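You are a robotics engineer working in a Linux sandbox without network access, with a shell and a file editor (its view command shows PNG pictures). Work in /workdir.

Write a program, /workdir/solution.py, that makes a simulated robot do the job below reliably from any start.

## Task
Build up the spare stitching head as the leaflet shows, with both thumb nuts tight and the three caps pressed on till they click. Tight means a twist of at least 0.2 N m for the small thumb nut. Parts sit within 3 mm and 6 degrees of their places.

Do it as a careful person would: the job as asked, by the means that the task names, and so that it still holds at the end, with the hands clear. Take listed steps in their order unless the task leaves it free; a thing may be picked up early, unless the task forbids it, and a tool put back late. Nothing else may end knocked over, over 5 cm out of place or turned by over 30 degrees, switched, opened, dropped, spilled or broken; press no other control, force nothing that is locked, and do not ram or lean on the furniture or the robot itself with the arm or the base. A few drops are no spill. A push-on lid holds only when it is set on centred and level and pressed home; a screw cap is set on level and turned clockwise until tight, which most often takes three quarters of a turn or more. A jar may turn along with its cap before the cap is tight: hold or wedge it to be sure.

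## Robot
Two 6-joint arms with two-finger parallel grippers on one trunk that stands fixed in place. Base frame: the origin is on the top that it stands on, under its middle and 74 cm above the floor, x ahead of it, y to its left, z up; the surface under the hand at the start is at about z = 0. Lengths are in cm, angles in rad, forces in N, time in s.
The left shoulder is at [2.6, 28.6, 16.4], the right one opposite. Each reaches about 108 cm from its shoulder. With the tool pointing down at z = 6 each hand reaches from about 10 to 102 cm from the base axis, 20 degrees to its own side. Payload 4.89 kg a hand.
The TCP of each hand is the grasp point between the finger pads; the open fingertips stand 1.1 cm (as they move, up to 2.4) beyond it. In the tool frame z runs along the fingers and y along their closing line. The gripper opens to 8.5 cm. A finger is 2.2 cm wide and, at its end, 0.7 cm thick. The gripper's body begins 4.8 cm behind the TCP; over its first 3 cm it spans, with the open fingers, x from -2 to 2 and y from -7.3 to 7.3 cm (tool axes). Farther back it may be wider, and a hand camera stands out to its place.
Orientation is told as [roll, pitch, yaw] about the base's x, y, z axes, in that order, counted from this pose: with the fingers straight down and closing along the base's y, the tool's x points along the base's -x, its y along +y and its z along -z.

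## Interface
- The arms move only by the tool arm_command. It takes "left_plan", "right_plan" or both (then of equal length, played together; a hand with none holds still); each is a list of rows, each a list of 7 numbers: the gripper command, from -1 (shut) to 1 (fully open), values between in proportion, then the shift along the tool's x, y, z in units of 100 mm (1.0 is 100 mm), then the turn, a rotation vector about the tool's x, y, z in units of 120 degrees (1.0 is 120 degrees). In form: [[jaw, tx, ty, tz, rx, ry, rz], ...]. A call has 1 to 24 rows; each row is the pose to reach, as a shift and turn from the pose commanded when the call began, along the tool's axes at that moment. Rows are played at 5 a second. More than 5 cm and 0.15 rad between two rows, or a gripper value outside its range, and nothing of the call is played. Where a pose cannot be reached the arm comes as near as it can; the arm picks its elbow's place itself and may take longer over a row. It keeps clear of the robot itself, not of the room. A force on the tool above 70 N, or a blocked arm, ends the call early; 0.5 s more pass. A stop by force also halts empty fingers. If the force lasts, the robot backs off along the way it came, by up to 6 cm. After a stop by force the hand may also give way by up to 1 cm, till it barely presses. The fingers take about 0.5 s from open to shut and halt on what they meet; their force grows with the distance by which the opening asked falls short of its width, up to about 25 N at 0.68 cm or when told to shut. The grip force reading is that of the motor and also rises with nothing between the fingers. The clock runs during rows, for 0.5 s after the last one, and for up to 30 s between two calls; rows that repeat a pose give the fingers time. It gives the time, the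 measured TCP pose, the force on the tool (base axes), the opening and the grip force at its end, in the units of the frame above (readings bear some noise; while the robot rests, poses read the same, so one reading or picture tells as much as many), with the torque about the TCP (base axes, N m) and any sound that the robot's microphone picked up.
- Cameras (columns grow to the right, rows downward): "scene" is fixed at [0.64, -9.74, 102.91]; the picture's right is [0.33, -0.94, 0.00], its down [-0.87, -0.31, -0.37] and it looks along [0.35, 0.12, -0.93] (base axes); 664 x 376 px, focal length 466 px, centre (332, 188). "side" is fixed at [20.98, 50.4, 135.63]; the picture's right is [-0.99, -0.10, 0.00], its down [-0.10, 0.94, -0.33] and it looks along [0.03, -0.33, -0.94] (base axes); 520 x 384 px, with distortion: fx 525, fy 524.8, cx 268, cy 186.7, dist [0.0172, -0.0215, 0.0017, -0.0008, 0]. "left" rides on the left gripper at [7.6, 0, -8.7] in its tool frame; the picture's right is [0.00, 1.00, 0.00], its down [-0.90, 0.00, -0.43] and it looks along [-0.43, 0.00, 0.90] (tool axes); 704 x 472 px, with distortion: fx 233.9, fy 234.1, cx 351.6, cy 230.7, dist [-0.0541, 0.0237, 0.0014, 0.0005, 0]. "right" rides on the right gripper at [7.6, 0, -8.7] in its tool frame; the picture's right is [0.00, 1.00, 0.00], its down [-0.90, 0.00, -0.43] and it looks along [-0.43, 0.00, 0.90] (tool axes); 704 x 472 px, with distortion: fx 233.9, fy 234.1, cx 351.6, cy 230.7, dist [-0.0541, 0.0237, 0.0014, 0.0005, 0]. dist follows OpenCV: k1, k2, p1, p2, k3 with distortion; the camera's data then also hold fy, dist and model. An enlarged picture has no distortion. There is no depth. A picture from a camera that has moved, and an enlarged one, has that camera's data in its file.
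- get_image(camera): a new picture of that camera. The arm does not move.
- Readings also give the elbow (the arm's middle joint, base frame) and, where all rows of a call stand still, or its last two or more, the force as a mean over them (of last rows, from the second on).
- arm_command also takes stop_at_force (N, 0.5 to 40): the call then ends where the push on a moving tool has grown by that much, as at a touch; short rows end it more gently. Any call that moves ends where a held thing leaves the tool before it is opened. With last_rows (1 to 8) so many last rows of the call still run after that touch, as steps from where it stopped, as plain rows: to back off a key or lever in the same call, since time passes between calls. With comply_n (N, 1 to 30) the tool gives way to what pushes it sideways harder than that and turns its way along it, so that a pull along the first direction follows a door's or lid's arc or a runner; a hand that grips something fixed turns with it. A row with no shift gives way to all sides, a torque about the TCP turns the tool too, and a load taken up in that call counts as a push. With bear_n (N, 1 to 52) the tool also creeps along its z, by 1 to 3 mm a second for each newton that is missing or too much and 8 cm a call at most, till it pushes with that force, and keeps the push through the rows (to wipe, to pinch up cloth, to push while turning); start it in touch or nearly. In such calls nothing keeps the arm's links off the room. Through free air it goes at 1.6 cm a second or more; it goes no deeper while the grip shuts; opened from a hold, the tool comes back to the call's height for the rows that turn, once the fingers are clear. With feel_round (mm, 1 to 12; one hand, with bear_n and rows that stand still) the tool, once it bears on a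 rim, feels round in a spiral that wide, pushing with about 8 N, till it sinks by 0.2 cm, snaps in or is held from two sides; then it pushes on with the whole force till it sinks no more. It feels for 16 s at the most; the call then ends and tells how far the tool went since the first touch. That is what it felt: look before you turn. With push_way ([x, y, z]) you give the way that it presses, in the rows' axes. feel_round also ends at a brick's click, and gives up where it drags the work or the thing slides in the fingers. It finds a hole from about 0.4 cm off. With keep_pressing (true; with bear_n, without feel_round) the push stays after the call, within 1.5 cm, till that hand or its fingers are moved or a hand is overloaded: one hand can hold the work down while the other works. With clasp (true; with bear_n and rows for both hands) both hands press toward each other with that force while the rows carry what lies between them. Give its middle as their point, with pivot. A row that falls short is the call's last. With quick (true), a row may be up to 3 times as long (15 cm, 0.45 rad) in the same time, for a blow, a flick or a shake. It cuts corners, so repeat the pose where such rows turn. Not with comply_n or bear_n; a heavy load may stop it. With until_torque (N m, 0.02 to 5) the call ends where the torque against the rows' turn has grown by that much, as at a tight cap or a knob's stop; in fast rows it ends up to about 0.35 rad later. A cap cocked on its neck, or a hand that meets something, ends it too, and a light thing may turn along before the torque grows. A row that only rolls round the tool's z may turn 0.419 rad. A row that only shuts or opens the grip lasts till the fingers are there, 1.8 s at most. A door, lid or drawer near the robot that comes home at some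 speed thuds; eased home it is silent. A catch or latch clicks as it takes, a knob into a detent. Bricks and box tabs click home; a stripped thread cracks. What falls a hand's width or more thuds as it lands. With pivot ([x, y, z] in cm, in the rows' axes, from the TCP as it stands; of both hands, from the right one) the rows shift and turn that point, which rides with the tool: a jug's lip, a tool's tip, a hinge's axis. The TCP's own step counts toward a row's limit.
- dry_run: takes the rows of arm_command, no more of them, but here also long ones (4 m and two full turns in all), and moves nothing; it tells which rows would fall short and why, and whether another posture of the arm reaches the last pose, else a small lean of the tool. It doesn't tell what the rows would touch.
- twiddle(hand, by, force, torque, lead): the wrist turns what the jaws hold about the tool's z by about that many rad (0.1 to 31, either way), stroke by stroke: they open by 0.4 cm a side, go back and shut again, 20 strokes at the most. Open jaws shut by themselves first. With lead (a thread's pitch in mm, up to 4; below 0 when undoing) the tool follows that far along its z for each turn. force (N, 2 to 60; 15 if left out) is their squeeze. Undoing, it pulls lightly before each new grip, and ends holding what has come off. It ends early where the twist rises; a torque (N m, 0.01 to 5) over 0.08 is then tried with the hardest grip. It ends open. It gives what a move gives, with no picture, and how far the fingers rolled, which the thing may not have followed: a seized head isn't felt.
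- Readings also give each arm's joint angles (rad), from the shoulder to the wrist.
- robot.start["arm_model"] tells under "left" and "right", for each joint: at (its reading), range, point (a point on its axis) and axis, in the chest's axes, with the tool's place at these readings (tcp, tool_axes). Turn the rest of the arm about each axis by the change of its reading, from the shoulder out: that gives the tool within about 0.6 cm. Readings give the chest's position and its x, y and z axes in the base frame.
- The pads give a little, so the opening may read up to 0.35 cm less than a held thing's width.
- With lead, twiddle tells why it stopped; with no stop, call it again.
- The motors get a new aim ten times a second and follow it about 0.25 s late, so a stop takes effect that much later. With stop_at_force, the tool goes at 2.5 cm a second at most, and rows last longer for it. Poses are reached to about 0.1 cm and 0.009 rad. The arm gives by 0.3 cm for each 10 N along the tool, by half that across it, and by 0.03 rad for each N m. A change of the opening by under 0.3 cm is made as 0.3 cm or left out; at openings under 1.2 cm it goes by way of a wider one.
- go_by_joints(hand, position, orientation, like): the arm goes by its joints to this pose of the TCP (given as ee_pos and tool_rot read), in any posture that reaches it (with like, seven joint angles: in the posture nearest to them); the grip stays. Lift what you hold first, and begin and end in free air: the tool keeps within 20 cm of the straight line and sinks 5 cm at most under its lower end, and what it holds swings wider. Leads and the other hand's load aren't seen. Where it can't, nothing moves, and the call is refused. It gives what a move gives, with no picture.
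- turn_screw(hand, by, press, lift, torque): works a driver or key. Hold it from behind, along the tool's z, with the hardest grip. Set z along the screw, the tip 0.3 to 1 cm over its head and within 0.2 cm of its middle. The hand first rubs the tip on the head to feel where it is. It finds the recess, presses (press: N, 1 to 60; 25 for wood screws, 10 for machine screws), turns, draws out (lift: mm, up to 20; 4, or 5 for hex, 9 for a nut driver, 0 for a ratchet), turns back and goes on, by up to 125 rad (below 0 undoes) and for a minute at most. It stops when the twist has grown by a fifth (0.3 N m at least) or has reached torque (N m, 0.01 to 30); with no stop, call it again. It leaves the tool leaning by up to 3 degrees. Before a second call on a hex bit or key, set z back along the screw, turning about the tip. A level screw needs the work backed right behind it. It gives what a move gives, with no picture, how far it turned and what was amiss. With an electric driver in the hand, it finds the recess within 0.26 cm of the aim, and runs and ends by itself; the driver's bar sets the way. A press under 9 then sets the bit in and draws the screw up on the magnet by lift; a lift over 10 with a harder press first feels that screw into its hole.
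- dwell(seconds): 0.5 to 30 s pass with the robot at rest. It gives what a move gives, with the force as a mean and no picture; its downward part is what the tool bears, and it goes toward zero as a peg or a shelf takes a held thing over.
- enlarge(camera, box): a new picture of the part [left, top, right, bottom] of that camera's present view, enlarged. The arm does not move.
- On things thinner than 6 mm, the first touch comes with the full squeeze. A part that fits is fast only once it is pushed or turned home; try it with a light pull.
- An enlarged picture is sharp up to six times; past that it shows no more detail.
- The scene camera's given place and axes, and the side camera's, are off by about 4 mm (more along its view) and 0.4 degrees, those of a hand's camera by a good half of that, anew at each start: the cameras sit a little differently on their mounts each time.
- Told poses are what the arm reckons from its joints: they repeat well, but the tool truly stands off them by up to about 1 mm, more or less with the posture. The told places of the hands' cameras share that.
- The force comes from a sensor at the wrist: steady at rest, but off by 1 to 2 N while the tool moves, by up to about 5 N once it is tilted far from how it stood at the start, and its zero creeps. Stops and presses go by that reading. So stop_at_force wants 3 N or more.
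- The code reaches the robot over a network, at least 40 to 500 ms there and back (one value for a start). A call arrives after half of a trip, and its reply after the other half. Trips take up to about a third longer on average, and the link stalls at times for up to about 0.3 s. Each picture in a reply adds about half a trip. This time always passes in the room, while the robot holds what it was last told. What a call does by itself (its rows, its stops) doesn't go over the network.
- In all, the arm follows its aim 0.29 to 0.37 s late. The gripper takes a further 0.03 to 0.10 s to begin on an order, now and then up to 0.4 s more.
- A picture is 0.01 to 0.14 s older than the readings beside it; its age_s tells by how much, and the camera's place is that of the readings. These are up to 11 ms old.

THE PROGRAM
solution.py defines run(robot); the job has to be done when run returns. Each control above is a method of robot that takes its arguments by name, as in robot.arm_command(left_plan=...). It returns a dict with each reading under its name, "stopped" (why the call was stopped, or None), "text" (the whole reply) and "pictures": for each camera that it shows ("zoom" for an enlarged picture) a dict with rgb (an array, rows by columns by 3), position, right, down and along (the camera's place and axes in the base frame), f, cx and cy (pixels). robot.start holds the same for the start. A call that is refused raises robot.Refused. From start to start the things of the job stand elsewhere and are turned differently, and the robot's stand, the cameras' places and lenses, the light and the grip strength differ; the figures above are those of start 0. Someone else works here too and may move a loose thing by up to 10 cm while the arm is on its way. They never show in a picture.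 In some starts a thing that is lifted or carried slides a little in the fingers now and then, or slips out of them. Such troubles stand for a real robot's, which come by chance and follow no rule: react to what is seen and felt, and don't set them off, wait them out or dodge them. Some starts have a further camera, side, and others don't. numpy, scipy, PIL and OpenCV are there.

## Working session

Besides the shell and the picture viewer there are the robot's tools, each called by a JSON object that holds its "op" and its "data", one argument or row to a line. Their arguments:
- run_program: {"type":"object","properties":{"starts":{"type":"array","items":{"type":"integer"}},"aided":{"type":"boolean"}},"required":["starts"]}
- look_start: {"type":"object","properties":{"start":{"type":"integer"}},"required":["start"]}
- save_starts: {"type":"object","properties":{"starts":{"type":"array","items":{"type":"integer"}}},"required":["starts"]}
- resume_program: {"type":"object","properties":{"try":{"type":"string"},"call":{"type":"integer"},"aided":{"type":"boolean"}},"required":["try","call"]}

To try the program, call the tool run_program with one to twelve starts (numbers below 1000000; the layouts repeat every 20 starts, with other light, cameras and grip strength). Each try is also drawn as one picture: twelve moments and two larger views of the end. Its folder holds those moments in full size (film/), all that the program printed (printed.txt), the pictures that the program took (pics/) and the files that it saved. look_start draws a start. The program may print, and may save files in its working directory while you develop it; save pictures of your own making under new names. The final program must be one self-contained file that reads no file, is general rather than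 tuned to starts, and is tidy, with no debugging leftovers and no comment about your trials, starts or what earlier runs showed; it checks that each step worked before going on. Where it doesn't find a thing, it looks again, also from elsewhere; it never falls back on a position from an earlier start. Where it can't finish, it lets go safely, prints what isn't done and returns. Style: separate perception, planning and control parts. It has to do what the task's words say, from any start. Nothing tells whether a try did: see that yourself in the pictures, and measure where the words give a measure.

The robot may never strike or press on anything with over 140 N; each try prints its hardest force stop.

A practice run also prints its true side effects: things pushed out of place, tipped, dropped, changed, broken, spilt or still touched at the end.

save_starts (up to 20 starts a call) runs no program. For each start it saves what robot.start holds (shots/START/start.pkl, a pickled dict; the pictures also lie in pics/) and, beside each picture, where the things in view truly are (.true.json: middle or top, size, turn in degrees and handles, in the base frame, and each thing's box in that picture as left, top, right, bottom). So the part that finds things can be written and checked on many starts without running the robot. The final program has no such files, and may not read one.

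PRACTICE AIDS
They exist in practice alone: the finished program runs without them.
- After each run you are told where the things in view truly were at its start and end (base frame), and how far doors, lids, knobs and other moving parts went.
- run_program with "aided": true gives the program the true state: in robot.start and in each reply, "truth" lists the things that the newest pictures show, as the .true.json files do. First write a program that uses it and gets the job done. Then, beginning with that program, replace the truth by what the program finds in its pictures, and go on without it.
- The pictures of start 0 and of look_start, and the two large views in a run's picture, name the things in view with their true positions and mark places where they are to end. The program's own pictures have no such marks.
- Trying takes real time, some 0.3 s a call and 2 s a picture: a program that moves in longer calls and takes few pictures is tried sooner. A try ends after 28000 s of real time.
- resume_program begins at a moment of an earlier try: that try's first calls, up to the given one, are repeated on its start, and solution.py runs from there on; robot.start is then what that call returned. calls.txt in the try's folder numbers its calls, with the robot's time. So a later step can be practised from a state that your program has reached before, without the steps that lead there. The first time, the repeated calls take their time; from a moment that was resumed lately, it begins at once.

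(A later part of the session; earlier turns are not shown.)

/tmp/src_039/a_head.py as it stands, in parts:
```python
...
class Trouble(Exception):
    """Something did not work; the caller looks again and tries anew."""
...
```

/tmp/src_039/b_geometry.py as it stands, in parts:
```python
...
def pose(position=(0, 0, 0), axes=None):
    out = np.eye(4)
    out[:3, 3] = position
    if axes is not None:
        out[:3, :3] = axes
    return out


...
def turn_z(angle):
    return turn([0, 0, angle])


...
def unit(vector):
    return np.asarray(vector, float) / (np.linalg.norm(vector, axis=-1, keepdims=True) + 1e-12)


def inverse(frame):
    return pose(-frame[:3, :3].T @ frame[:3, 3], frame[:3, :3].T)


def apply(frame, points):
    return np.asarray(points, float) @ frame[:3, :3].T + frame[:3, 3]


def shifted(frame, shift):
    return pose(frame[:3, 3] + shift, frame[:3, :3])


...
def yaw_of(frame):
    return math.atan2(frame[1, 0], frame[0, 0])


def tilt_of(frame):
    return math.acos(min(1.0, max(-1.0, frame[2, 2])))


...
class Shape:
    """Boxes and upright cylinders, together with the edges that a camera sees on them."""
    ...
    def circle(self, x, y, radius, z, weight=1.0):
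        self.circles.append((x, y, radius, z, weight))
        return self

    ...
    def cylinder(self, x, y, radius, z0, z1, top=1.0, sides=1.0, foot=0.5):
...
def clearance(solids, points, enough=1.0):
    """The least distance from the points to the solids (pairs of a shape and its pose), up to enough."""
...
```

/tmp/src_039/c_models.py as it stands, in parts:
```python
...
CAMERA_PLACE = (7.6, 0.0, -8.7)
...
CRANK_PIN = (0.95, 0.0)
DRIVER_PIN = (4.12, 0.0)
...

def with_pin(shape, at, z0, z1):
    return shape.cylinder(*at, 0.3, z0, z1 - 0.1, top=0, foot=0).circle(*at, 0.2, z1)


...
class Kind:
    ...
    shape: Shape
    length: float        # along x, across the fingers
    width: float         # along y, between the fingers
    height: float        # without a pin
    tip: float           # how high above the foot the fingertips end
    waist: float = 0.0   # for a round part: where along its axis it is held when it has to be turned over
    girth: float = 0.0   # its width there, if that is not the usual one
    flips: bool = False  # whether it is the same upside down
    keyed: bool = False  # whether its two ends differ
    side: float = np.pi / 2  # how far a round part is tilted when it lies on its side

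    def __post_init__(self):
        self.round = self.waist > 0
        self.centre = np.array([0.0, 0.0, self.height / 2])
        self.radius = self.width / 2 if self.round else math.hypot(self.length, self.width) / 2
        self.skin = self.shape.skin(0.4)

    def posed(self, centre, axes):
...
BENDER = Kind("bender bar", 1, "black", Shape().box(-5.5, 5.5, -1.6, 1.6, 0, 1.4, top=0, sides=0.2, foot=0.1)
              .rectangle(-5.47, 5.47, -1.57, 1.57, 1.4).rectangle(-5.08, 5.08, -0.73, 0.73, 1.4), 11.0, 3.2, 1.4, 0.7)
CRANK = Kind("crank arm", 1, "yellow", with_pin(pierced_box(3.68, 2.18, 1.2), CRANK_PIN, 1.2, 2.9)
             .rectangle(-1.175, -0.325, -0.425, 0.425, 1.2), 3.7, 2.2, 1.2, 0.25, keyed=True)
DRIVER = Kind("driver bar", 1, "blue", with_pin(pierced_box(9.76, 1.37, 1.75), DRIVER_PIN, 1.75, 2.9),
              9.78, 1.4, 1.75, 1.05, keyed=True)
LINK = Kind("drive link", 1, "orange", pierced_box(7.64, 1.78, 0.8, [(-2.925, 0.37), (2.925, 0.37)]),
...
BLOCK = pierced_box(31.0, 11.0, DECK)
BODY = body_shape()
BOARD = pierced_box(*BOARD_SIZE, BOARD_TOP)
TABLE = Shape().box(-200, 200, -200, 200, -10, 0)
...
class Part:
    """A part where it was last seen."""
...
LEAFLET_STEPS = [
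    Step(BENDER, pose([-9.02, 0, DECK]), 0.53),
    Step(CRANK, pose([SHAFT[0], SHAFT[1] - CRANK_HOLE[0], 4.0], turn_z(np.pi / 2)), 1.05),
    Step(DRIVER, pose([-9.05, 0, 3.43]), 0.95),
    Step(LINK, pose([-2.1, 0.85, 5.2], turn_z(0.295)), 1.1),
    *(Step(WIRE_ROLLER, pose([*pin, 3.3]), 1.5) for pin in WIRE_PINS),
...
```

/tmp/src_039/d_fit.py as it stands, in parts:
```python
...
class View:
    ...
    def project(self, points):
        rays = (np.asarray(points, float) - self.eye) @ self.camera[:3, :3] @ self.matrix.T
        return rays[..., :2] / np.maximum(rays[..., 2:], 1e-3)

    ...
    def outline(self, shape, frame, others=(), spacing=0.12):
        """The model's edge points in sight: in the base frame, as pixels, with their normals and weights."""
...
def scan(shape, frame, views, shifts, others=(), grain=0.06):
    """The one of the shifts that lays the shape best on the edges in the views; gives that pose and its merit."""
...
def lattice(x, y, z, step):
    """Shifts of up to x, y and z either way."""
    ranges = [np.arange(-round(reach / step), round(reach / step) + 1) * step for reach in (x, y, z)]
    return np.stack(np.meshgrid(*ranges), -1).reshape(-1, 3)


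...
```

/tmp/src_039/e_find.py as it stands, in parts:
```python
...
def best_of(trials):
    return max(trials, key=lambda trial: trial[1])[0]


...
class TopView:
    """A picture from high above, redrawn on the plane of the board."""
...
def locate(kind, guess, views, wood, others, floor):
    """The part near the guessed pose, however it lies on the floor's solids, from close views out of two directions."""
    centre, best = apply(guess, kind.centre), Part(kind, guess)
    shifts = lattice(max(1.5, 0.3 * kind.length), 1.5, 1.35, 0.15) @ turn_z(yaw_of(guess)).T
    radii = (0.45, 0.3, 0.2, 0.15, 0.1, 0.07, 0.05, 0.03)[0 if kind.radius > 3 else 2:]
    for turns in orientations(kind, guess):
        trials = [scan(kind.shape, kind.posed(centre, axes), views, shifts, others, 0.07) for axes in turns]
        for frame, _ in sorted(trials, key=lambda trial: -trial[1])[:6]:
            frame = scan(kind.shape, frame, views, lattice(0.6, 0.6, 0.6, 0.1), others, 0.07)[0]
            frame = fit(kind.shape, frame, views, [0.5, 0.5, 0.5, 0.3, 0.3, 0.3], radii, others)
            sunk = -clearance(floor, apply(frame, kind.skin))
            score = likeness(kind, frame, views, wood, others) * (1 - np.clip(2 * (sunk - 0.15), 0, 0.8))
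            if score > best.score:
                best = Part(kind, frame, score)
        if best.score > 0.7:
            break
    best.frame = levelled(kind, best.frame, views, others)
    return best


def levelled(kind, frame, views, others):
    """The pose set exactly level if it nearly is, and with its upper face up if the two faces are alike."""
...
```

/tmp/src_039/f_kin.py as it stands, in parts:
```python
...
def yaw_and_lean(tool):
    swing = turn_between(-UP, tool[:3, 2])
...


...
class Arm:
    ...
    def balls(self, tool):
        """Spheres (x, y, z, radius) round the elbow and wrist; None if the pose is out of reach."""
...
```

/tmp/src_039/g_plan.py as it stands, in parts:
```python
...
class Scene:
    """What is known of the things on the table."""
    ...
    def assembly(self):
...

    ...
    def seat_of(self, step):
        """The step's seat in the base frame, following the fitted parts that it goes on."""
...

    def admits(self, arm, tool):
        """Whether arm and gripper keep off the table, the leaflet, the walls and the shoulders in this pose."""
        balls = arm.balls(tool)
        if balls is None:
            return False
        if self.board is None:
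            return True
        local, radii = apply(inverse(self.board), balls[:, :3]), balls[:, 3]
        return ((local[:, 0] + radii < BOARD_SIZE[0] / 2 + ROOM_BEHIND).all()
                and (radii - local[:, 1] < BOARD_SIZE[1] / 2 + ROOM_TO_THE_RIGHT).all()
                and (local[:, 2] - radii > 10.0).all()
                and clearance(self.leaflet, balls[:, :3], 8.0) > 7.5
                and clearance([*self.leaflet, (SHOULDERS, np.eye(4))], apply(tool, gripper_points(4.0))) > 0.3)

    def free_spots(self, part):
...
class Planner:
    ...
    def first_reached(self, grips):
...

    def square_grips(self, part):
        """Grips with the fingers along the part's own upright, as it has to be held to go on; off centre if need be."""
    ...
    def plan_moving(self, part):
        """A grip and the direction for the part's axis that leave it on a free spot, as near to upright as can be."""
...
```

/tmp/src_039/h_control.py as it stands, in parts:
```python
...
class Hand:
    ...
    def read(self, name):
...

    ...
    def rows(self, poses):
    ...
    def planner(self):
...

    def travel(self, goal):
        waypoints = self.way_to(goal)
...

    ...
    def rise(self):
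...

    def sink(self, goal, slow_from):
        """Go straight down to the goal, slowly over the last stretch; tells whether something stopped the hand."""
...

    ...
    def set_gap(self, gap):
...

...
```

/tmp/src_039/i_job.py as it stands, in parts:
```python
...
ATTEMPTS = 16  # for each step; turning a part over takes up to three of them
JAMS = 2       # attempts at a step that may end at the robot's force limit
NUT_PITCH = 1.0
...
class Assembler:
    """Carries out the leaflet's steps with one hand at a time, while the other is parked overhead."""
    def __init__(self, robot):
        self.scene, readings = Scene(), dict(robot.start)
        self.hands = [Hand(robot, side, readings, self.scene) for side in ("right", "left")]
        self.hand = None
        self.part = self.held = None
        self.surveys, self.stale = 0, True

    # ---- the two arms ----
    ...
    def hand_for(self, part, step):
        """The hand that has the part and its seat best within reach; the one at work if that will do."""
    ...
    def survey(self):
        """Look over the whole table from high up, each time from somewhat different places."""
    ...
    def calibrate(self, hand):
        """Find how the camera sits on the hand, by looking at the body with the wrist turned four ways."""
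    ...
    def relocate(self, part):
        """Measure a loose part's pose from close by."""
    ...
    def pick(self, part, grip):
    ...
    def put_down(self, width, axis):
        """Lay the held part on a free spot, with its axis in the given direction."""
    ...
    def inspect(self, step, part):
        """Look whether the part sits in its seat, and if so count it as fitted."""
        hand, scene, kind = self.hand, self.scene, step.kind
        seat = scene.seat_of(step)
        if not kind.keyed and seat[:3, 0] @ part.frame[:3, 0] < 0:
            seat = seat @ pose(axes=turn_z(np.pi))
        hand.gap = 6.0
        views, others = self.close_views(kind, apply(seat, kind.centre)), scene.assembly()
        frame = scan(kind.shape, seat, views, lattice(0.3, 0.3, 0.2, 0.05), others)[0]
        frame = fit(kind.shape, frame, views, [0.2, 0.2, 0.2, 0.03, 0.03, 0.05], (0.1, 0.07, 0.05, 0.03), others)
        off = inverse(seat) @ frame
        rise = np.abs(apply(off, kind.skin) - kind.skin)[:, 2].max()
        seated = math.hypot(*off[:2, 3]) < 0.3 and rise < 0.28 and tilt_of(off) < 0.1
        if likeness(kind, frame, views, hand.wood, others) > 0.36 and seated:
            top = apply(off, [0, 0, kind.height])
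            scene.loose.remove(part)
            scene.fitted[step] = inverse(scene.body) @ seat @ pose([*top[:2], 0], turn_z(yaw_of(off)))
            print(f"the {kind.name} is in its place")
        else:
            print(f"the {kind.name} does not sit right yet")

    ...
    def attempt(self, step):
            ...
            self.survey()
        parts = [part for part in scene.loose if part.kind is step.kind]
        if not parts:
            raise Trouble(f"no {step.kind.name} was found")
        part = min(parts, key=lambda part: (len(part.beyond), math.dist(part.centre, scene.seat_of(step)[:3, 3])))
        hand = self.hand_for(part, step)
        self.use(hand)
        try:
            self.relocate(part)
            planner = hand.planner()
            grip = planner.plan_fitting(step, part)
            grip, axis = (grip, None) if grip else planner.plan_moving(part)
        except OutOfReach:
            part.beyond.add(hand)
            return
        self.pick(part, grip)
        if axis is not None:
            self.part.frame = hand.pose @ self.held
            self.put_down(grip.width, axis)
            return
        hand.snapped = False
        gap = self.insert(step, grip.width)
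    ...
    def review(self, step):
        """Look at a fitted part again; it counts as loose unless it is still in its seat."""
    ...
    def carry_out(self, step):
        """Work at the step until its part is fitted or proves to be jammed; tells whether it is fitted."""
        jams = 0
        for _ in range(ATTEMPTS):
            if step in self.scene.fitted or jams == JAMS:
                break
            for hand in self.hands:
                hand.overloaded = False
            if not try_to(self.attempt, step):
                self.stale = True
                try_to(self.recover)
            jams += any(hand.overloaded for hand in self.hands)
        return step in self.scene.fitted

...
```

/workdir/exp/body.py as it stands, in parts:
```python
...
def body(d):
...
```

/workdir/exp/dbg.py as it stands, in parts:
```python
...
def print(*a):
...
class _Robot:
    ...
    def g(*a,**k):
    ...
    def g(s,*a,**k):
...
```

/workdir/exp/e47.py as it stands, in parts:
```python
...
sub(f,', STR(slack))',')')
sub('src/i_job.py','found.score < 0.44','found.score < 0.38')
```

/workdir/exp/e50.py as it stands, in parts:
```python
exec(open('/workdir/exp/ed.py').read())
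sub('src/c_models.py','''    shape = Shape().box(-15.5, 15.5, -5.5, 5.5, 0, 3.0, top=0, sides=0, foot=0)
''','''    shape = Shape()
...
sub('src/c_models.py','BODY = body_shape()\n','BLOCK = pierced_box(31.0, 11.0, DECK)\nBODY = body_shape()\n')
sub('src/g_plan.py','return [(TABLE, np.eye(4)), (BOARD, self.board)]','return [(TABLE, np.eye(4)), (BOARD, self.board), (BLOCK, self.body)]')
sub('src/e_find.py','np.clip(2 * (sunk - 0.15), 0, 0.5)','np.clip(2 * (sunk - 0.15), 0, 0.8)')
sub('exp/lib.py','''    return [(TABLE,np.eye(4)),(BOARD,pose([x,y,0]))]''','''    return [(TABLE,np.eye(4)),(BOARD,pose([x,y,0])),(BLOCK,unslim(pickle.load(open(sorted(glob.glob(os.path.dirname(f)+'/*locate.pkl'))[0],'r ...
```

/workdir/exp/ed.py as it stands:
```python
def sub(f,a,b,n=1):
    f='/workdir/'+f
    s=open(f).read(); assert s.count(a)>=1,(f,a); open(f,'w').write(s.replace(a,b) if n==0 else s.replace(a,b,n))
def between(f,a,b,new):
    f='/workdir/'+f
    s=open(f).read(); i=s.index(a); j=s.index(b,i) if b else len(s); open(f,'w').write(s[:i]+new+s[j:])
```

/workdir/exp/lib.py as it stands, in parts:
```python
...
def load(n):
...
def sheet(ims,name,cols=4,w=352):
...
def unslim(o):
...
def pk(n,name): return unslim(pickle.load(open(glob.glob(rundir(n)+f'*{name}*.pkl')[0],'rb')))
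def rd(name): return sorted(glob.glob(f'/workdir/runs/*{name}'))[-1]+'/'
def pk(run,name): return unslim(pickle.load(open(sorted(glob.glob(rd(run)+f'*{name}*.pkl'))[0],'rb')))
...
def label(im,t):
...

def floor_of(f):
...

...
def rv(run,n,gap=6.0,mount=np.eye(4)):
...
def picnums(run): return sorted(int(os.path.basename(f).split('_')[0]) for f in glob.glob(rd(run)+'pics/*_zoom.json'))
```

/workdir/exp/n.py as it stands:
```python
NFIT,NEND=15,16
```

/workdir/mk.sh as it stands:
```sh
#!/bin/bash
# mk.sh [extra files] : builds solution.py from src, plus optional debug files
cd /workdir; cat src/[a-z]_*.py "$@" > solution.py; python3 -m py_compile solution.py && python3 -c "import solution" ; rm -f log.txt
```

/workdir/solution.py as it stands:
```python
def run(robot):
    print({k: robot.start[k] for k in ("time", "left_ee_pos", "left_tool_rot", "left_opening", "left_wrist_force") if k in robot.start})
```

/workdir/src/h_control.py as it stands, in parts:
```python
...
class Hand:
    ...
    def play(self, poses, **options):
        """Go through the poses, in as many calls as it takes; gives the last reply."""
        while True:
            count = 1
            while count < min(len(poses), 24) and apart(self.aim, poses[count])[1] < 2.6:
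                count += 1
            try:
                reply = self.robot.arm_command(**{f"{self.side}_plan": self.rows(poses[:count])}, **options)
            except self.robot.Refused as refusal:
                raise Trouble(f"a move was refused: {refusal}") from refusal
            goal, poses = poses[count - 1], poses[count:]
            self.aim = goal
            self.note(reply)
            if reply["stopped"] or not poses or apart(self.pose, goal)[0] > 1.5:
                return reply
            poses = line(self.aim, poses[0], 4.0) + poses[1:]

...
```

View /workdir/runs/041_start527/film.png

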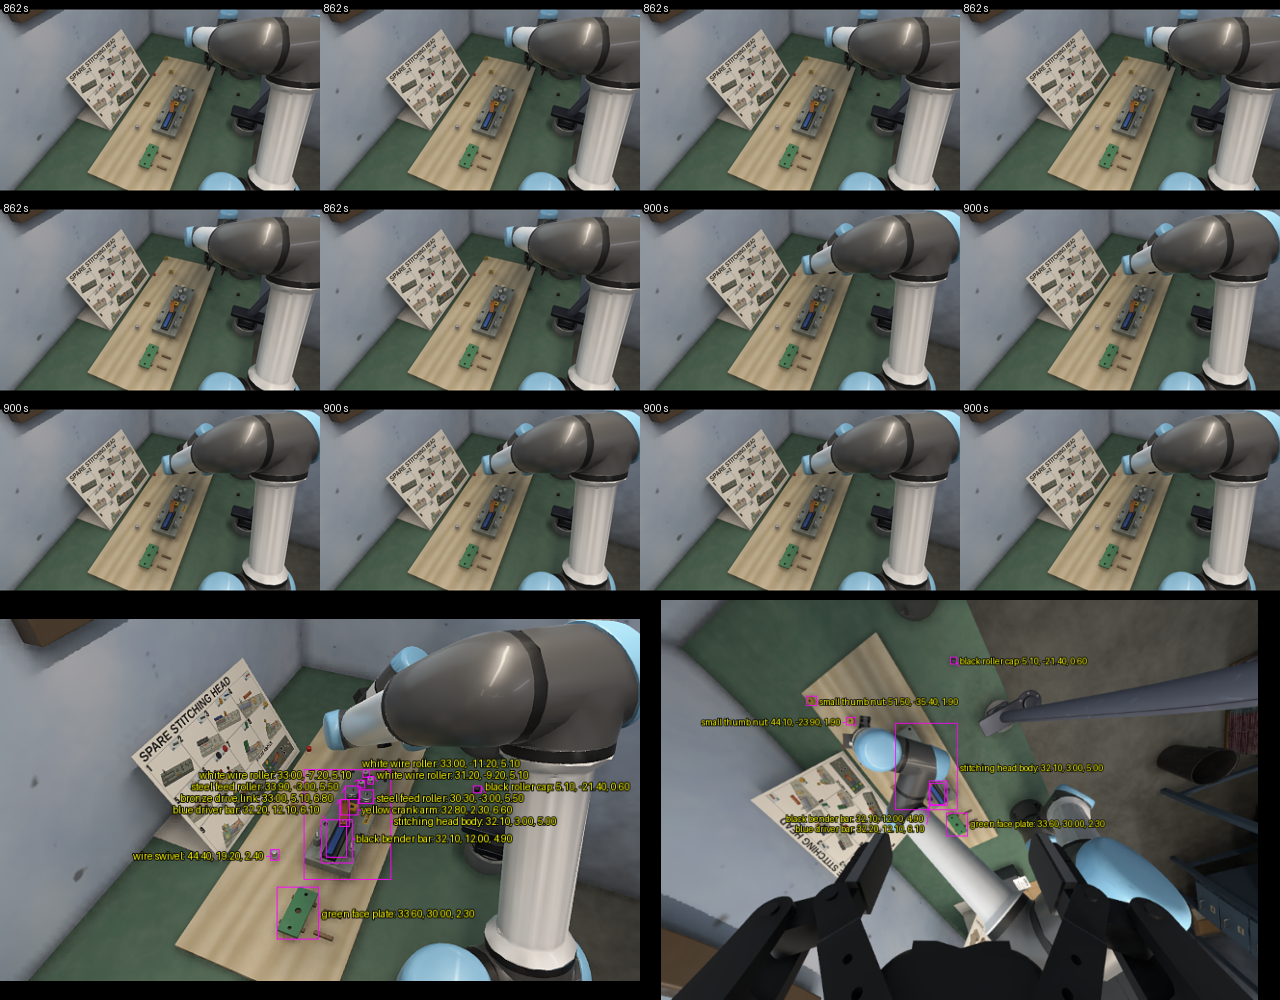

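```bash
cd /workdir; cat > /tmp/d.py <<'EOF'
exec(open('/workdir/exp/lib.py').read())
R='029_start408';ims=[]
st=LEAFLET_STEPS[4]
for name in ('0373_inspect','0381_locate','0394_measure_body'):
    a=pk(R,name)
    if 'body' in name: vs=[a[1]];body=a[0]
    else: vs=a[2];body=a[4][0][1]
    for v in vs:
        im=v.rgb.copy()
        for s_ in LEAFLET_STEPS[4:7]:
            for p in v.outline(WIRE_ROLLER.shape,body@s_.seat,(),0.1)[1]: cv2.circle(im,(int(p[0]),int(p[1])),1,(255,0,255),-1)
        print(name,v.project(apply(body@st.seat,[0,0,1.2])))
        ims.append(label(im,name))
sheet([ims[0],ims[4]],'/tmp/a.png',cols=2,w=704)
EOF
OMP_NUM_THREADS=1 timeout 200 python3 /tmp/d.py; awk '$1>=358 && $1<=395' runs/029_start408/calls.txt | tr '\n' ';' | sed 's/arm_command/a/g; s/dry_run/d/g; s/ s / /g'
```

```text
0373_inspect [-47.48 197.99]
0373_inspect [ 413.11 -166.2 ]
0381_locate [ -65.72 -295.71]
0381_locate [-137.1   601.22]
0394_measure_body [279.97  67.08]
358 510.2 a;359 510.3 enlarge;360 510.5 enlarge;361 512.2 a;362 517.7 a;363 519.7 a;364 521.4 a;365 523.0 a;366 523.1 d;367 523.2 d;368 524.7 a;369 524.7 enlarge;370 524.8 d;371 524.9 d;372 528.4 a;373 528.5 enlarge;374 528.7 d;375 528.7 d;376 530.4 a;377 530.5 enlarge;378 530.6 d;379 530.7 d;380 534.1 a;381 534.2 enlarge;382 534.9 d;383 535.2 d;384 535.2 d;385 536.7 a;386 542.2 a;387 543.5 a;388 545.2 a;389 547.3 a;390 547.6 d;391 547.6 d;392 549.5 a;393 549.6 enlarge;394 549.8 enlarge;395 551.3 a;
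```

View /tmp/a.png

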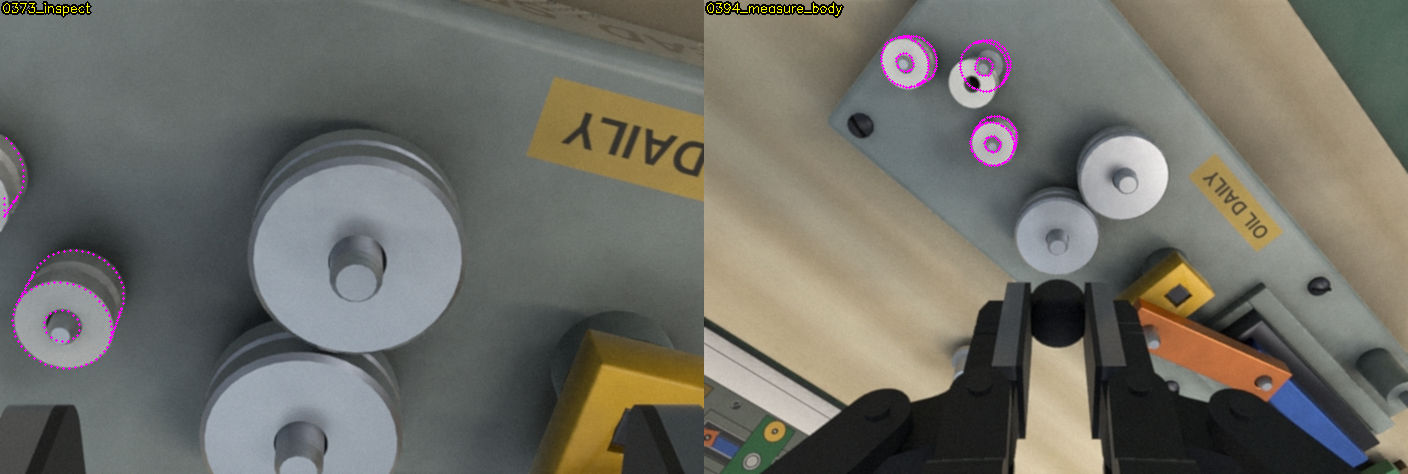

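```bash
cd /workdir; cat > /tmp/e.py <<'EOF'
exec(open('/workdir/exp/ed.py').read())
M='src/c_models.py'
sub(M,'''    keyed: bool = False  # whether its two ends differ
''','''    pin: Shape = None    # a pin at one end, by which the two ends differ
''')
sub(M,'''        self.round = self.waist > 0
''','''        self.round, self.keyed = self.waist > 0, self.pin is not None
''')
sub(M,'''1.2), 3.7, 2.2, 1.2, 0.25, keyed=True)''','''1.2), 3.7, 2.2, 1.2, 0.25,
             pin=with_pin(Shape(), CRANK_PIN, 1.2))''')
sub(M,'''9.78, 1.4, 1.75, 1.05, keyed=True)''','''9.78, 1.4, 1.75, 1.05, pin=with_pin(Shape(), DRIVER_PIN, 1.75))''')
sub(M,'''CRANK_PIN, 1.2, 2.9)''','''CRANK_PIN, 1.2)''')
sub(M,'''DRIVER_PIN, 1.75, 2.9)''','''DRIVER_PIN, 1.75)''')
sub(M,'''def with_pin(shape, at, z0, z1):
    return shape.cylinder(*at, 0.3, z0, z1 - 0.1, top=0, foot=0).circle(*at, 0.2, z1)
''','''def with_pin(shape, at, foot):
    return shape.cylinder(*at, 0.3, foot, 2.8, top=0, foot=0).circle(*at, 0.2, 2.9)
''')
F='src/e_find.py'
sub(F,'''    best.frame = levelled(kind, best.frame, views, others)
    return best
''','''    best.frame = levelled(kind, by_its_pin(kind, best.frame, views), views, others)
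    return best


def by_its_pin(kind, frame, views):
    """The pose as it is, or end for end if the views show the part's pin at the other end."""
    if not kind.keyed:
        return frame
    ways = frame, frame @ pose(axes=turn_z(np.pi))
    return best_of([(way, scan(kind.pin, way, views, lattice(0.3, 0.3, 0.3, 0.06))[1]) for way in ways])
''')
J='src/i_job.py'
sub(J,'''        off = inverse(seat) @ frame
''','''        off = inverse(seat) @ by_its_pin(kind, frame, views)
''')
sub(J,'''rise < 0.28 and tilt_of(off) < 0.1
''','''rise < 0.28 and tilt_of(off) < 0.1 and off[0, 0] > 0
''')
P='src/g_plan.py'
sub(P,'''                and clearance(self.leaflet, balls[:, :3], 8.0) > 7.5
''','''                and clearance(self.leaflet, balls[:, :3], 8.0) > 7.5
                and (self.body is None or clearance(self.assembly(), apply(tool, [CAMERA_PLACE]), 5.0) > 4.0)
''')
EOF
python3 /tmp/e.py; ./mk.sh; grep -n "def apply" -A4 src/b_geometry.py; cat > /tmp/d.py <<'EOF'
exec(open('/workdir/exp/lib.py').read())
R='039_start525'
body=pose([31.9,11.1,1.2],turn_z(-np.pi/2))
a,b,m=calibrate([rv(R,n,8.53) for n in (39,43,47,50)],body,[])
wood=np.median([TopView(rv(R,n,8.53,m)).wood for n in (22,26,29,33)],0)
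vs=[rv(R,n,6,m) for n in (166,170)]
floor=[(TABLE,np.eye(4)),(BOARD,pose([36.9,11.1,0])),(BLOCK,b)]
p=locate(DRIVER,pose([40.4,38.2,1.2],turn_z(np.pi/2)),vs,wood,[(BODY,b)],floor);print(np.degrees(yaw_of(p.frame)),np.degrees(tilt_of(p.frame)),p.frame[:3,3],p.score)
vs=[rv(R,n,6,m) for n in (198,203)];seat=b@LEAFLET_STEPS[2].seat
print((inverse(seat)@by_its_pin(DRIVER,seat,vs))[0,0])
p=locate(DRIVER,seat,vs,wood,[(BODY,b),(BENDER.shape,b@LEAFLET_STEPS[0].seat)],floor);print(np.degrees(yaw_of(p.frame)),p.frame[:3,3],p.score)
EOF
OMP_NUM_THREADS=1 timeout 200 python3 /tmp/d.py; cat exp/rev.py; cat exp/reg.py | head -30
```

```text
52:def apply(frame, points):
53-    return np.asarray(points, float) @ frame[:3, :3].T + frame[:3, 3]
54-
55-
56-def shifted(frame, shift):
-89.47662990469462 3.7368305513960376 [40.35 38.27  1.5 ] 0.6297364705056574
-1.0
89.6936642709731 [31.95 19.95  4.58] 0.6653186978439182

_full=run
def run(robot):
    global LEAFLET_STEPS
    robot.start['pictures']={s:robot.get_image(camera=s)['pictures'][s] for s in('left','right')}
    def build(s):
        s.scene.fitted={st:st.seat for st in LEAFLET_STEPS};s.survey()
        for step in LEAFLET_STEPS[4:7]:
            try_to(s.review, step)
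            if not s.carry_out(step): return
    Assembler.build=build
    _full(robot)
exec(open('/workdir/exp/lib.py').read())
from multiprocessing import Pool
cv2.setNumThreads(0)
def one(f):
    a=unslim(pickle.load(open(f,'rb')))
    if 'locate' in f:
        r=locate(*a[:5],floor_of(f));return f,('locate',a[0].name,r.centre,r.frame,r.score)
    if 'hold' in f:
        fr,b=measure_hold(*a);return f,('hold',a[0].name,apply(fr,a[0].centre)-apply(a[1],a[0].centre),fr,b)
    if 'measure_body' in f:
        fr,b=measure_body(*a);return f,('body','',fr[:3,3]-a[0][:3,3],fr,b)
    if 'calibrate' in f:
        b,fr,m=calibrate(*a);return f,('cal','',fr[:3,3],m,b)
    if 'inspect' in f:
        k,seat,views,wood,others=a
        fr=scan(k.shape,seat,views,lattice(0.3,0.3,0.2,0.05),others)[0]
        fr=fit(k.shape,fr,views,[0.2,0.2,0.2,0.03,0.03,0.05],(0.1,0.07,0.05,0.03),others)
        return f,('inspect',k.name,fr[:3,3]-seat[:3,3],fr,likeness(k,fr,views,wood,others))
F=[f for f in sorted(glob.glob('/workdir/runs/02[49]_*/*.pkl')) if 'survey' not in f and 'setting' not in f]
with Pool(2) as p: R=dict(p.map(one,F,4))
pickle.dump(R,open(sys.argv[1],'wb'));print(len(R))
```

```bash
cd /workdir; cat > exp/jam.py <<'EOF'

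_full=run
def run(robot):
    robot.start['pictures']={s:robot.get_image(camera=s)['pictures'][s] for s in('left','right')}
    def build(s):
        sc=s.scene;sc.fitted={st:st.seat for st in LEAFLET_STEPS};s.survey()
        step=LEAFLET_STEPS[4];s.review(step)
        part=sc.loose[-1];h=s.hand;s.relocate(part);seat=sc.seat_of(step)
        print('offset',) if 0 else builtins.print('offset',part.frame[:3,3]-seat[:3,3],np.degrees(tilt_of(part.frame)))
        part.frame=pose(part.frame[:3,3])
        grips=h.planner().square_grips(part);g=h.planner().first_reached(grips)
        builtins.print('grip',g.cost,g.gap,(inverse(g.tool)@seat)[:3,3],(inverse(g.tool)@part.frame)[:3,3])
        h.gap=g.gap;h.travel(g.tool);h.sink(g.tool,1.2);h.set_gap(0.0)
        def show(t,r): builtins.print(t,h.pose[:3,3],round(yaw_and_lean(h.pose)[0],2),'F',h.read('wrist_force'),'T',h.read('wrist_torque'),h.opening,(r or {}).get('stopped'))
        show('closed',None)
        base=h.aim;c=pose([*seat[:2,3],0])
        for n in range(NCYC):
            lift=h.pose[2,3]-base[2,3]+PULL
            tri=[1,2,1,0,-1,-2,-1,0]*3
            poses=[shifted(c@pose(axes=turn_z(AMP*t/2))@inverse(c)@base,lift*UP) for t in tri]
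            r=h.robot.arm_command(**{f'{h.side}_plan':h.rows(poses)});h.readings.update({k:v for k,v in r.items() if k.startswith(('left_','right_'))})
            h.aim=h.pose if r['stopped'] else poses[-1]
            show(n,r)
            if r['stopped'] or h.pose[2,3]-base[2,3]>1.6: break
        h.set_gap(g.gap);h.rise()
    Assembler.build=build
    _full(robot)
EOF
echo "NCYC,PULL,AMP=12,0.4,0.16" > exp/n.py; ./mk.sh exp/dbg.py exp/n.py exp/jam.py
```

```text
(no output)
```

{"op": "resume_program", "data": {
  "try": "029_start408",
  "call": 635,
  "aided": true
}}

```text
start 408: the program ran to its end; ended at 1332 s after 95 calls; force stops 0; side effects: none; picture: runs/044_start408/film.png
truly, at the start (base frame, cm): stitching head body middle [32.1, 13.0, 5.0], turned -90.0 degrees; black bender bar middle [52.8, 40.1, 1.9], turned -166.0 degrees; blue driver bar middle [39.3, 38.7, 2.7], turned -109.0 degrees; yellow crank arm middle [45.7, 5.4, 2.6], turned 41.0 degrees; bronze drive link middle [27.1, 40.0, 2.3], turned -90.0 degrees; steel feed roller middle [49.8, -4.7, 1.9], turned -77.0 degrees; steel feed roller middle [46.9, -26.6, 1.9], turned -60.0 degrees; white wire roller middle [40.4, 16.6, 1.8], turned -159.0 degrees; white wire roller middle [53.0, -22.1, 1.8], turned -104.0 degrees; white wire roller middle [38.1, -22.4, 1.8], turned -24.0 degrees; green face plate middle [33.6, 40.0, 2.3], turned -90.0 degrees; wire swivel middle [44.2, 10.4, 2.4], turned -136.0 degrees; red crank cap middle [45.8, 26.5, 1.8], turned -158.0 degrees; black roller cap middle [15.6, 17.4, 0.6], turned -42.0 degrees; small thumb nut middle [34.3, -16.2, 1.9], turned 80.0 degrees; black roller cap middle [23.9, 7.8, 1.8], turned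 134.0 degrees
truly, at the end (base frame, cm): stitching head body middle [32.7, 12.8, 5.0], turned -87.0 degrees; black bender bar middle [32.3, 21.8, 4.9], turned 92.0 degrees; blue driver bar middle [32.2, 21.8, 6.1], turned -88.0 degrees; yellow crank arm middle [33.4, 12.2, 6.6], turned -87.0 degrees; bronze drive link middle [33.3, 15.0, 6.8], turned -70.0 degrees; steel feed roller middle [34.7, 6.9, 5.5], turned -59.0 degrees; steel feed roller middle [31.2, 6.8, 5.5], turned -43.0 degrees; white wire roller middle [32.8, 0.7, 5.2], turned -103.0 degrees; white wire roller middle [34.2, -1.3, 5.1], turned -147.0 degrees; white wire roller middle [34.0, 2.7, 5.1], turned 9.0 degrees; green face plate middle [32.1, 23.8, 6.9], turned -177.0 degrees; wire swivel middle [32.2, 23.8, 7.7], turned -119.0 degrees; red crank cap middle [34.4, 12.3, 7.9], turned -156.0 degrees; black roller cap middle [31.2, 6.8, 6.9], turned -69.0 degrees; small thumb nut middle [36.2, 24.0, 8.0], turned 95.0 degrees; black roller cap middle [34.7, 6.9, 6.9], turned 166.0 degrees
[69] the wire roller does not sit right yet
offset [0.48 0.12 0.13] 1.2372355563799738e-05
grip 0.3901053094991304 2.1 [-0.22 -0.12  2.77] [-0.7   0.    2.65]
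closed [30.87  0.84  7.28] -0.0 F [-0.7 -1.8 -0.1] T [0.25 0.01 0.03] 0.0 None
0 [30.9   0.79  7.66] -0.0 F [ 1.4 -1.5  0.9] T [0.22 0.22 0.02] 0.0 None
1 [30.88  0.89  8.06] -0.0 F [ 1.1 -1.1  0.4] T [0.16 0.16 0.01] 0.0 None
2 [30.89  0.88  8.45] -0.0 F [ 1.4 -1.1  0.2] T [0.18 0.22 0.02] 0.0 None
3 [30.86  0.89  8.84] -0.01 F [ 1.3 -1.3  0.3] T [0.18 0.2  0.01] 0.0 None
4 [30.87  0.88  9.24] -0.0 F [ 1.1 -1.6  0.6] T [0.23 0.17 0.02] 0.0 None
[93] not done: wire roller
```

```bash
cd /workdir; python3 - <<'EOF'
s=open('/workdir/exp/jam.py').read()
s=s.replace("""        step=LEAFLET_STEPS[4];s.review(step)
""","""        for st in LEAFLET_STEPS[5:7]:
            p=Part(st.kind,sc.body@sc.fitted.pop(st));sc.loose.append(p);s.use(s.hand_for(p,st));s.relocate(p)
            g,ax=s.hand.planner().plan_moving(p);s.pick(p,g);s.part.frame=s.hand.pose@s.held;s.put_down(g.width,ax)
        step=LEAFLET_STEPS[4];s.review(step)
""")
s=s.replace("""        grips=h.planner().square_grips(part);g=h.planner().first_reached(grips)
""","""        d=unit((part.frame[:3,3]-seat[:3,3])*[1,1,0])
        grips=[g for g in h.planner().square_grips(part) if abs(g.tool[:3,0]@d)>0.98];g=h.planner().first_reached(grips)
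""")
open('/workdir/exp/jam.py','w').write(s)
EOF
echo "NCYC,PULL,AMP=14,0.25,0.28" > exp/n.py; ./mk.sh exp/dbg.py exp/n.py exp/jam.py
```

```text
(no output)
```

{"op": "resume_program", "data": {
  "try": "029_start408",
  "call": 635,
  "aided": true
}}

```text
start 408: the program ran to its end; ended at 1384 s after 137 calls; force stops 2, the hardest at 209 N; side effects: none; picture: runs/045_start408/film.png
truly, at the start (base frame, cm): stitching head body middle [32.1, 13.0, 5.0], turned -90.0 degrees; black bender bar middle [52.8, 40.1, 1.9], turned -166.0 degrees; blue driver bar middle [39.3, 38.7, 2.7], turned -109.0 degrees; yellow crank arm middle [45.7, 5.4, 2.6], turned 41.0 degrees; bronze drive link middle [27.1, 40.0, 2.3], turned -90.0 degrees; steel feed roller middle [49.8, -4.7, 1.9], turned -77.0 degrees; steel feed roller middle [46.9, -26.6, 1.9], turned -60.0 degrees; white wire roller middle [40.4, 16.6, 1.8], turned -159.0 degrees; white wire roller middle [53.0, -22.1, 1.8], turned -104.0 degrees; white wire roller middle [38.1, -22.4, 1.8], turned -24.0 degrees; green face plate middle [33.6, 40.0, 2.3], turned -90.0 degrees; wire swivel middle [44.2, 10.4, 2.4], turned -136.0 degrees; red crank cap middle [45.8, 26.5, 1.8], turned -158.0 degrees; black roller cap middle [15.6, 17.4, 0.6], turned -42.0 degrees; small thumb nut middle [34.3, -16.2, 1.9], turned 80.0 degrees; black roller cap middle [23.9, 7.8, 1.8], turned 134.0 degrees
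truly, at the end (base frame, cm): stitching head body middle [33.1, 13.0, 5.0], turned -86.0 degrees; black bender bar middle [32.4, 21.9, 4.9], turned 94.0 degrees; blue driver bar middle [32.4, 21.9, 6.1], turned -86.0 degrees; yellow crank arm middle [33.9, 12.3, 6.6], turned -86.0 degrees; bronze drive link middle [33.7, 15.1, 6.8], turned -68.0 degrees; steel feed roller middle [35.3, 7.1, 5.5], turned -57.0 degrees; steel feed roller middle [31.8, 6.9, 5.5], turned -41.0 degrees; white wire roller middle [33.5, 0.9, 5.2], turned -102.0 degrees; white wire roller middle [38.2, -11.7, 1.8], turned 124.0 degrees; white wire roller middle [44.5, -5.5, 1.8], turned -25.0 degrees; green face plate middle [32.2, 23.9, 6.9], turned -176.0 degrees; wire swivel middle [32.3, 23.9, 7.7], turned -117.0 degrees; red crank cap middle [34.8, 12.4, 7.9], turned -154.0 degrees; black roller cap middle [31.8, 6.8, 6.9], turned -68.0 degrees; small thumb nut middle [36.3, 24.2, 8.0], turned 96.0 degrees; black roller cap middle [35.3, 7.1, 6.9], turned 168.0 degrees
[115] the wire roller does not sit right yet
offset [0.43 0.09 0.15] 2.2588727439225506e-06
grip -0.9491148728002164 2.1 [0.44 0.02 2.79] [0.   0.   2.65]
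closed [31.43  0.95  7.54] 0.26 F [-2.6 -1.6  0.3] T [0.17 0.25 0.  ] 0.0 None
0 [31.51  0.82  8.82] 0.34 F [-0.6 -3.2  6.1] T [ 0.4  -0.04 -0.01] 0.0 stopped in row 6 (right hand): the force on the tool passed its limit at 209 N (the readings are from after the stop); the commanded pose is now the measured one
[135] not done: wire roller, wire roller, wire roller
```

```bash
cd /workdir; cat > /tmp/e.py <<'EOF'
exec(open('/workdir/exp/ed.py').read())
P='src/g_plan.py'
sub(P,'''    def admits(self, arm, tool):
''','''    def wedged(self, step, part):
        """Whether a round part is down at its seat but so far off centre that it must be stuck fast there."""
        x, y, z = (inverse(self.seat_of(step)) @ part.frame)[:3, 3]
        return part.kind.round and 0.25 < math.hypot(x, y) < part.kind.radius + 0.15 and abs(z) < step.missed / 2

    def admits(self, arm, tool):
''')
J='src/i_job.py'
sub(J,'''            self.relocate(part)
            planner = hand.planner()
''','''            self.relocate(part)
            if scene.wedged(step, part):
                self.jams += 1
                raise Trouble(f"the {part.kind.name} is stuck off centre and must not be forced")
            planner = hand.planner()
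''')
sub(J,'''        jams = 0
        for _ in range(ATTEMPTS):
            if step in self.scene.fitted or jams == JAMS:
''','''        self.jams = 0
        for _ in range(ATTEMPTS):
            if step in self.scene.fitted or self.jams >= JAMS:
''')
sub(J,'''            jams += any(hand''','''            self.jams += any(hand''')
sub(J,'''        self.surveys, self.stale = 0, True
''','''        self.surveys, self.jams, self.stale = 0, 0, True
''')
sub(J,'''that may end at the robot's force limit''','''that may find its part stuck or end at the robot's force limit''')
EOF
python3 /tmp/e.py; ./mk.sh; cat > /tmp/d.py <<'EOF'
exec(open('/workdir/exp/lib.py').read())
R='039_start527'
body=pose([32.1,3.0,1.2],turn_z(-np.pi/2))
cal=[n for n in picnums(R) if abs(json.load(open(rd(R)+f'pics/{n:03d}_zoom.json'))['f']-453)<3][:4]
a,b,m=calibrate([rv(R,n,8.53) for n in cal],body,[])
wood=np.median([TopView(rv(R,n,8.53,m)).wood for n in (957,960,963,966)],0)
s=Scene();s.body=b;s.board=pose([37,3,0]);st=LEAFLET_STEPS[4];s.fitted={x:x.seat for x in LEAFLET_STEPS if x is not st}
p=locate(WIRE_ROLLER,s.seat_of(st),[rv(R,n,6,m) for n in (928,932)],wood,s.assembly(),s.floor())
print((inverse(s.seat_of(st))@p.frame)[:3,3],p.score,s.wedged(st,p))
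EOF
OMP_NUM_THREADS=1 timeout 200 python3 /tmp/d.py; OMP_NUM_THREADS=1 timeout 250 python3 exp/chain.py 'list(range(42))' | tail -22;  OMP_NUM_THREADS=1 timeout 200 python3 exp/stress.py 'list(range(120))'; ./mk.sh exp/dbg.py exp/rev.py
```

```text
[-0.11  0.24  0.6 ] 0.6306331497617127 True
('crank cap', 1.6, 'fit', 1) 1
('crank cap', 1.6, 'fit', 3) 1
('crank cap', 3.1, 'fit', 2) 4
('feed roller', 1.6, 'fit', 1) 5
('feed roller', 1.6, 'fit', 2) 1
('roller cap', 1.6, 'fit', 1) 2
('roller cap', 1.6, 'fit', 2) 2
('roller cap', 3.1, 'fit', 2) 2
('thumb nut', 1.6, 'fit', 1) 1
('thumb nut', 3.1, 'fit', 2) 5
('wire roller', 1.6, 'fit', 1) 5
('wire roller', 1.6, 'fit', 2) 1
('wire swivel', 1.8, 'fit', 1) 1
('wire swivel', 1.8, 'fit', 2) 2
('wire swivel', 3.1, 'fit', 2) 8
('wire swivel', 3.1, 'fit', 3) 1
time [1.92 4.13 7.66]
('crank cap', 1.6, 'fit', 3, ['0(l17)', '-0(l0)', '1(l56)'], 1.858998824000004, 38)
('wire swivel', 3.1, 'fit', 3, ['-0(l56)', '-0(l0)', '1(l56)'], 3.452528834000006, 40)
89 Counter({'move0': 35, 'fit': 31, 'move-0': 12, 'move1': 9, 'move-1': 2}) time [1.12 3.63 5.75]
```

{"op": "resume_program", "data": {
  "try": "029_start408",
  "call": 635,
  "aided": true
}}

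```text
start 408: the program ran to its end; ended at 1340 s after 116 calls; force stops 0; side effects: none; picture: runs/046_start408/film.png
truly, at the start (base frame, cm): stitching head body middle [32.1, 13.0, 5.0], turned -90.0 degrees; black bender bar middle [52.8, 40.1, 1.9], turned -166.0 degrees; blue driver bar middle [39.3, 38.7, 2.7], turned -109.0 degrees; yellow crank arm middle [45.7, 5.4, 2.6], turned 41.0 degrees; bronze drive link middle [27.1, 40.0, 2.3], turned -90.0 degrees; steel feed roller middle [49.8, -4.7, 1.9], turned -77.0 degrees; steel feed roller middle [46.9, -26.6, 1.9], turned -60.0 degrees; white wire roller middle [40.4, 16.6, 1.8], turned -159.0 degrees; white wire roller middle [53.0, -22.1, 1.8], turned -104.0 degrees; white wire roller middle [38.1, -22.4, 1.8], turned -24.0 degrees; green face plate middle [33.6, 40.0, 2.3], turned -90.0 degrees; wire swivel middle [44.2, 10.4, 2.4], turned -136.0 degrees; red crank cap middle [45.8, 26.5, 1.8], turned -158.0 degrees; black roller cap middle [15.6, 17.4, 0.6], turned -42.0 degrees; small thumb nut middle [34.3, -16.2, 1.9], turned 80.0 degrees; black roller cap middle [23.9, 7.8, 1.8], turned 134.0 degrees
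truly, at the end (base frame, cm): stitching head body middle [32.1, 13.0, 5.0], turned -90.0 degrees; black bender bar middle [32.1, 22.0, 4.9], turned 90.0 degrees; blue driver bar middle [32.1, 22.0, 6.1], turned -90.0 degrees; yellow crank arm middle [32.8, 12.3, 6.6], turned -89.0 degrees; bronze drive link middle [32.9, 15.1, 6.8], turned -72.0 degrees; steel feed roller middle [33.9, 7.0, 5.5], turned -61.0 degrees; steel feed roller middle [30.4, 7.1, 5.5], turned -45.0 degrees; white wire roller middle [31.7, 0.9, 5.2], turned -106.0 degrees; white wire roller middle [33.0, -1.2, 5.1], turned -149.0 degrees; white wire roller middle [33.0, 2.8, 5.1], turned 5.0 degrees; green face plate middle [32.0, 24.0, 6.9], turned 180.0 degrees; wire swivel middle [32.1, 24.0, 7.7], turned -121.0 degrees; red crank cap middle [33.8, 12.4, 7.9], turned -158.0 degrees; black roller cap middle [30.4, 7.0, 6.9], turned -72.0 degrees; small thumb nut middle [36.1, 24.0, 8.0], turned 92.0 degrees; black roller cap middle [33.9, 7.0, 6.9], turned 164.0 degrees
[69] the wire roller does not sit right yet
[77] the wire roller is stuck off centre and must not be forced
[108] the wire roller is stuck off centre and must not be forced
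[114] not done: wire roller
```

```bash
cd /workdir; cat > /tmp/e.py <<'EOF'
exec(open('/workdir/exp/ed.py').read())
P='src/g_plan.py'
sub(P,'''        """Whether a round part is down at its seat but so far off centre that it must be stuck fast there."""
        x, y, z = (inverse(self.seat_of(step)) @ part.frame)[:3, 3]
        return part.kind.round and 0.25 < math.hypot(x, y) < part.kind.radius + 0.15 and abs(z) < step.missed / 2
''','''        """Whether a wire roller is well down on its pin but so far off centre that it must be stuck fast there."""
        ends = apply(inverse(self.seat_of(step)) @ part.frame, [[0, 0, 0], [0, 0, part.kind.height]])
        aside = np.linalg.norm(ends[:, :2], axis=1)
        return part.kind is WIRE_ROLLER and aside.max() > 0.3 and aside.mean() < 0.95 and abs(ends[0, 2]) < 0.9
''')
EOF
python3 /tmp/e.py; ./mk.sh; OMP_NUM_THREADS=1 timeout 200 python3 /tmp/d.py; cat > /tmp/d2.py <<'EOF'
exec(open('/workdir/exp/lib.py').read())
for f in sorted(glob.glob('/workdir/runs/046_*/*locate.pkl')):
    a=unslim(pickle.load(open(f,'rb')));p=locate(*a[:5],floor_of(f));s=Scene();s.body=a[4][0][1];print(s.wedged(LEAFLET_STEPS[4],p))
EOF
OMP_NUM_THREADS=1 timeout 200 python3 /tmp/d2.py; awk 'length>120' solution.py | wc -l; grep -c "pickle" solution.py
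```

```text
[-0.11  0.24  0.6 ] 0.6306331497617127 False
True
True
0
0
```

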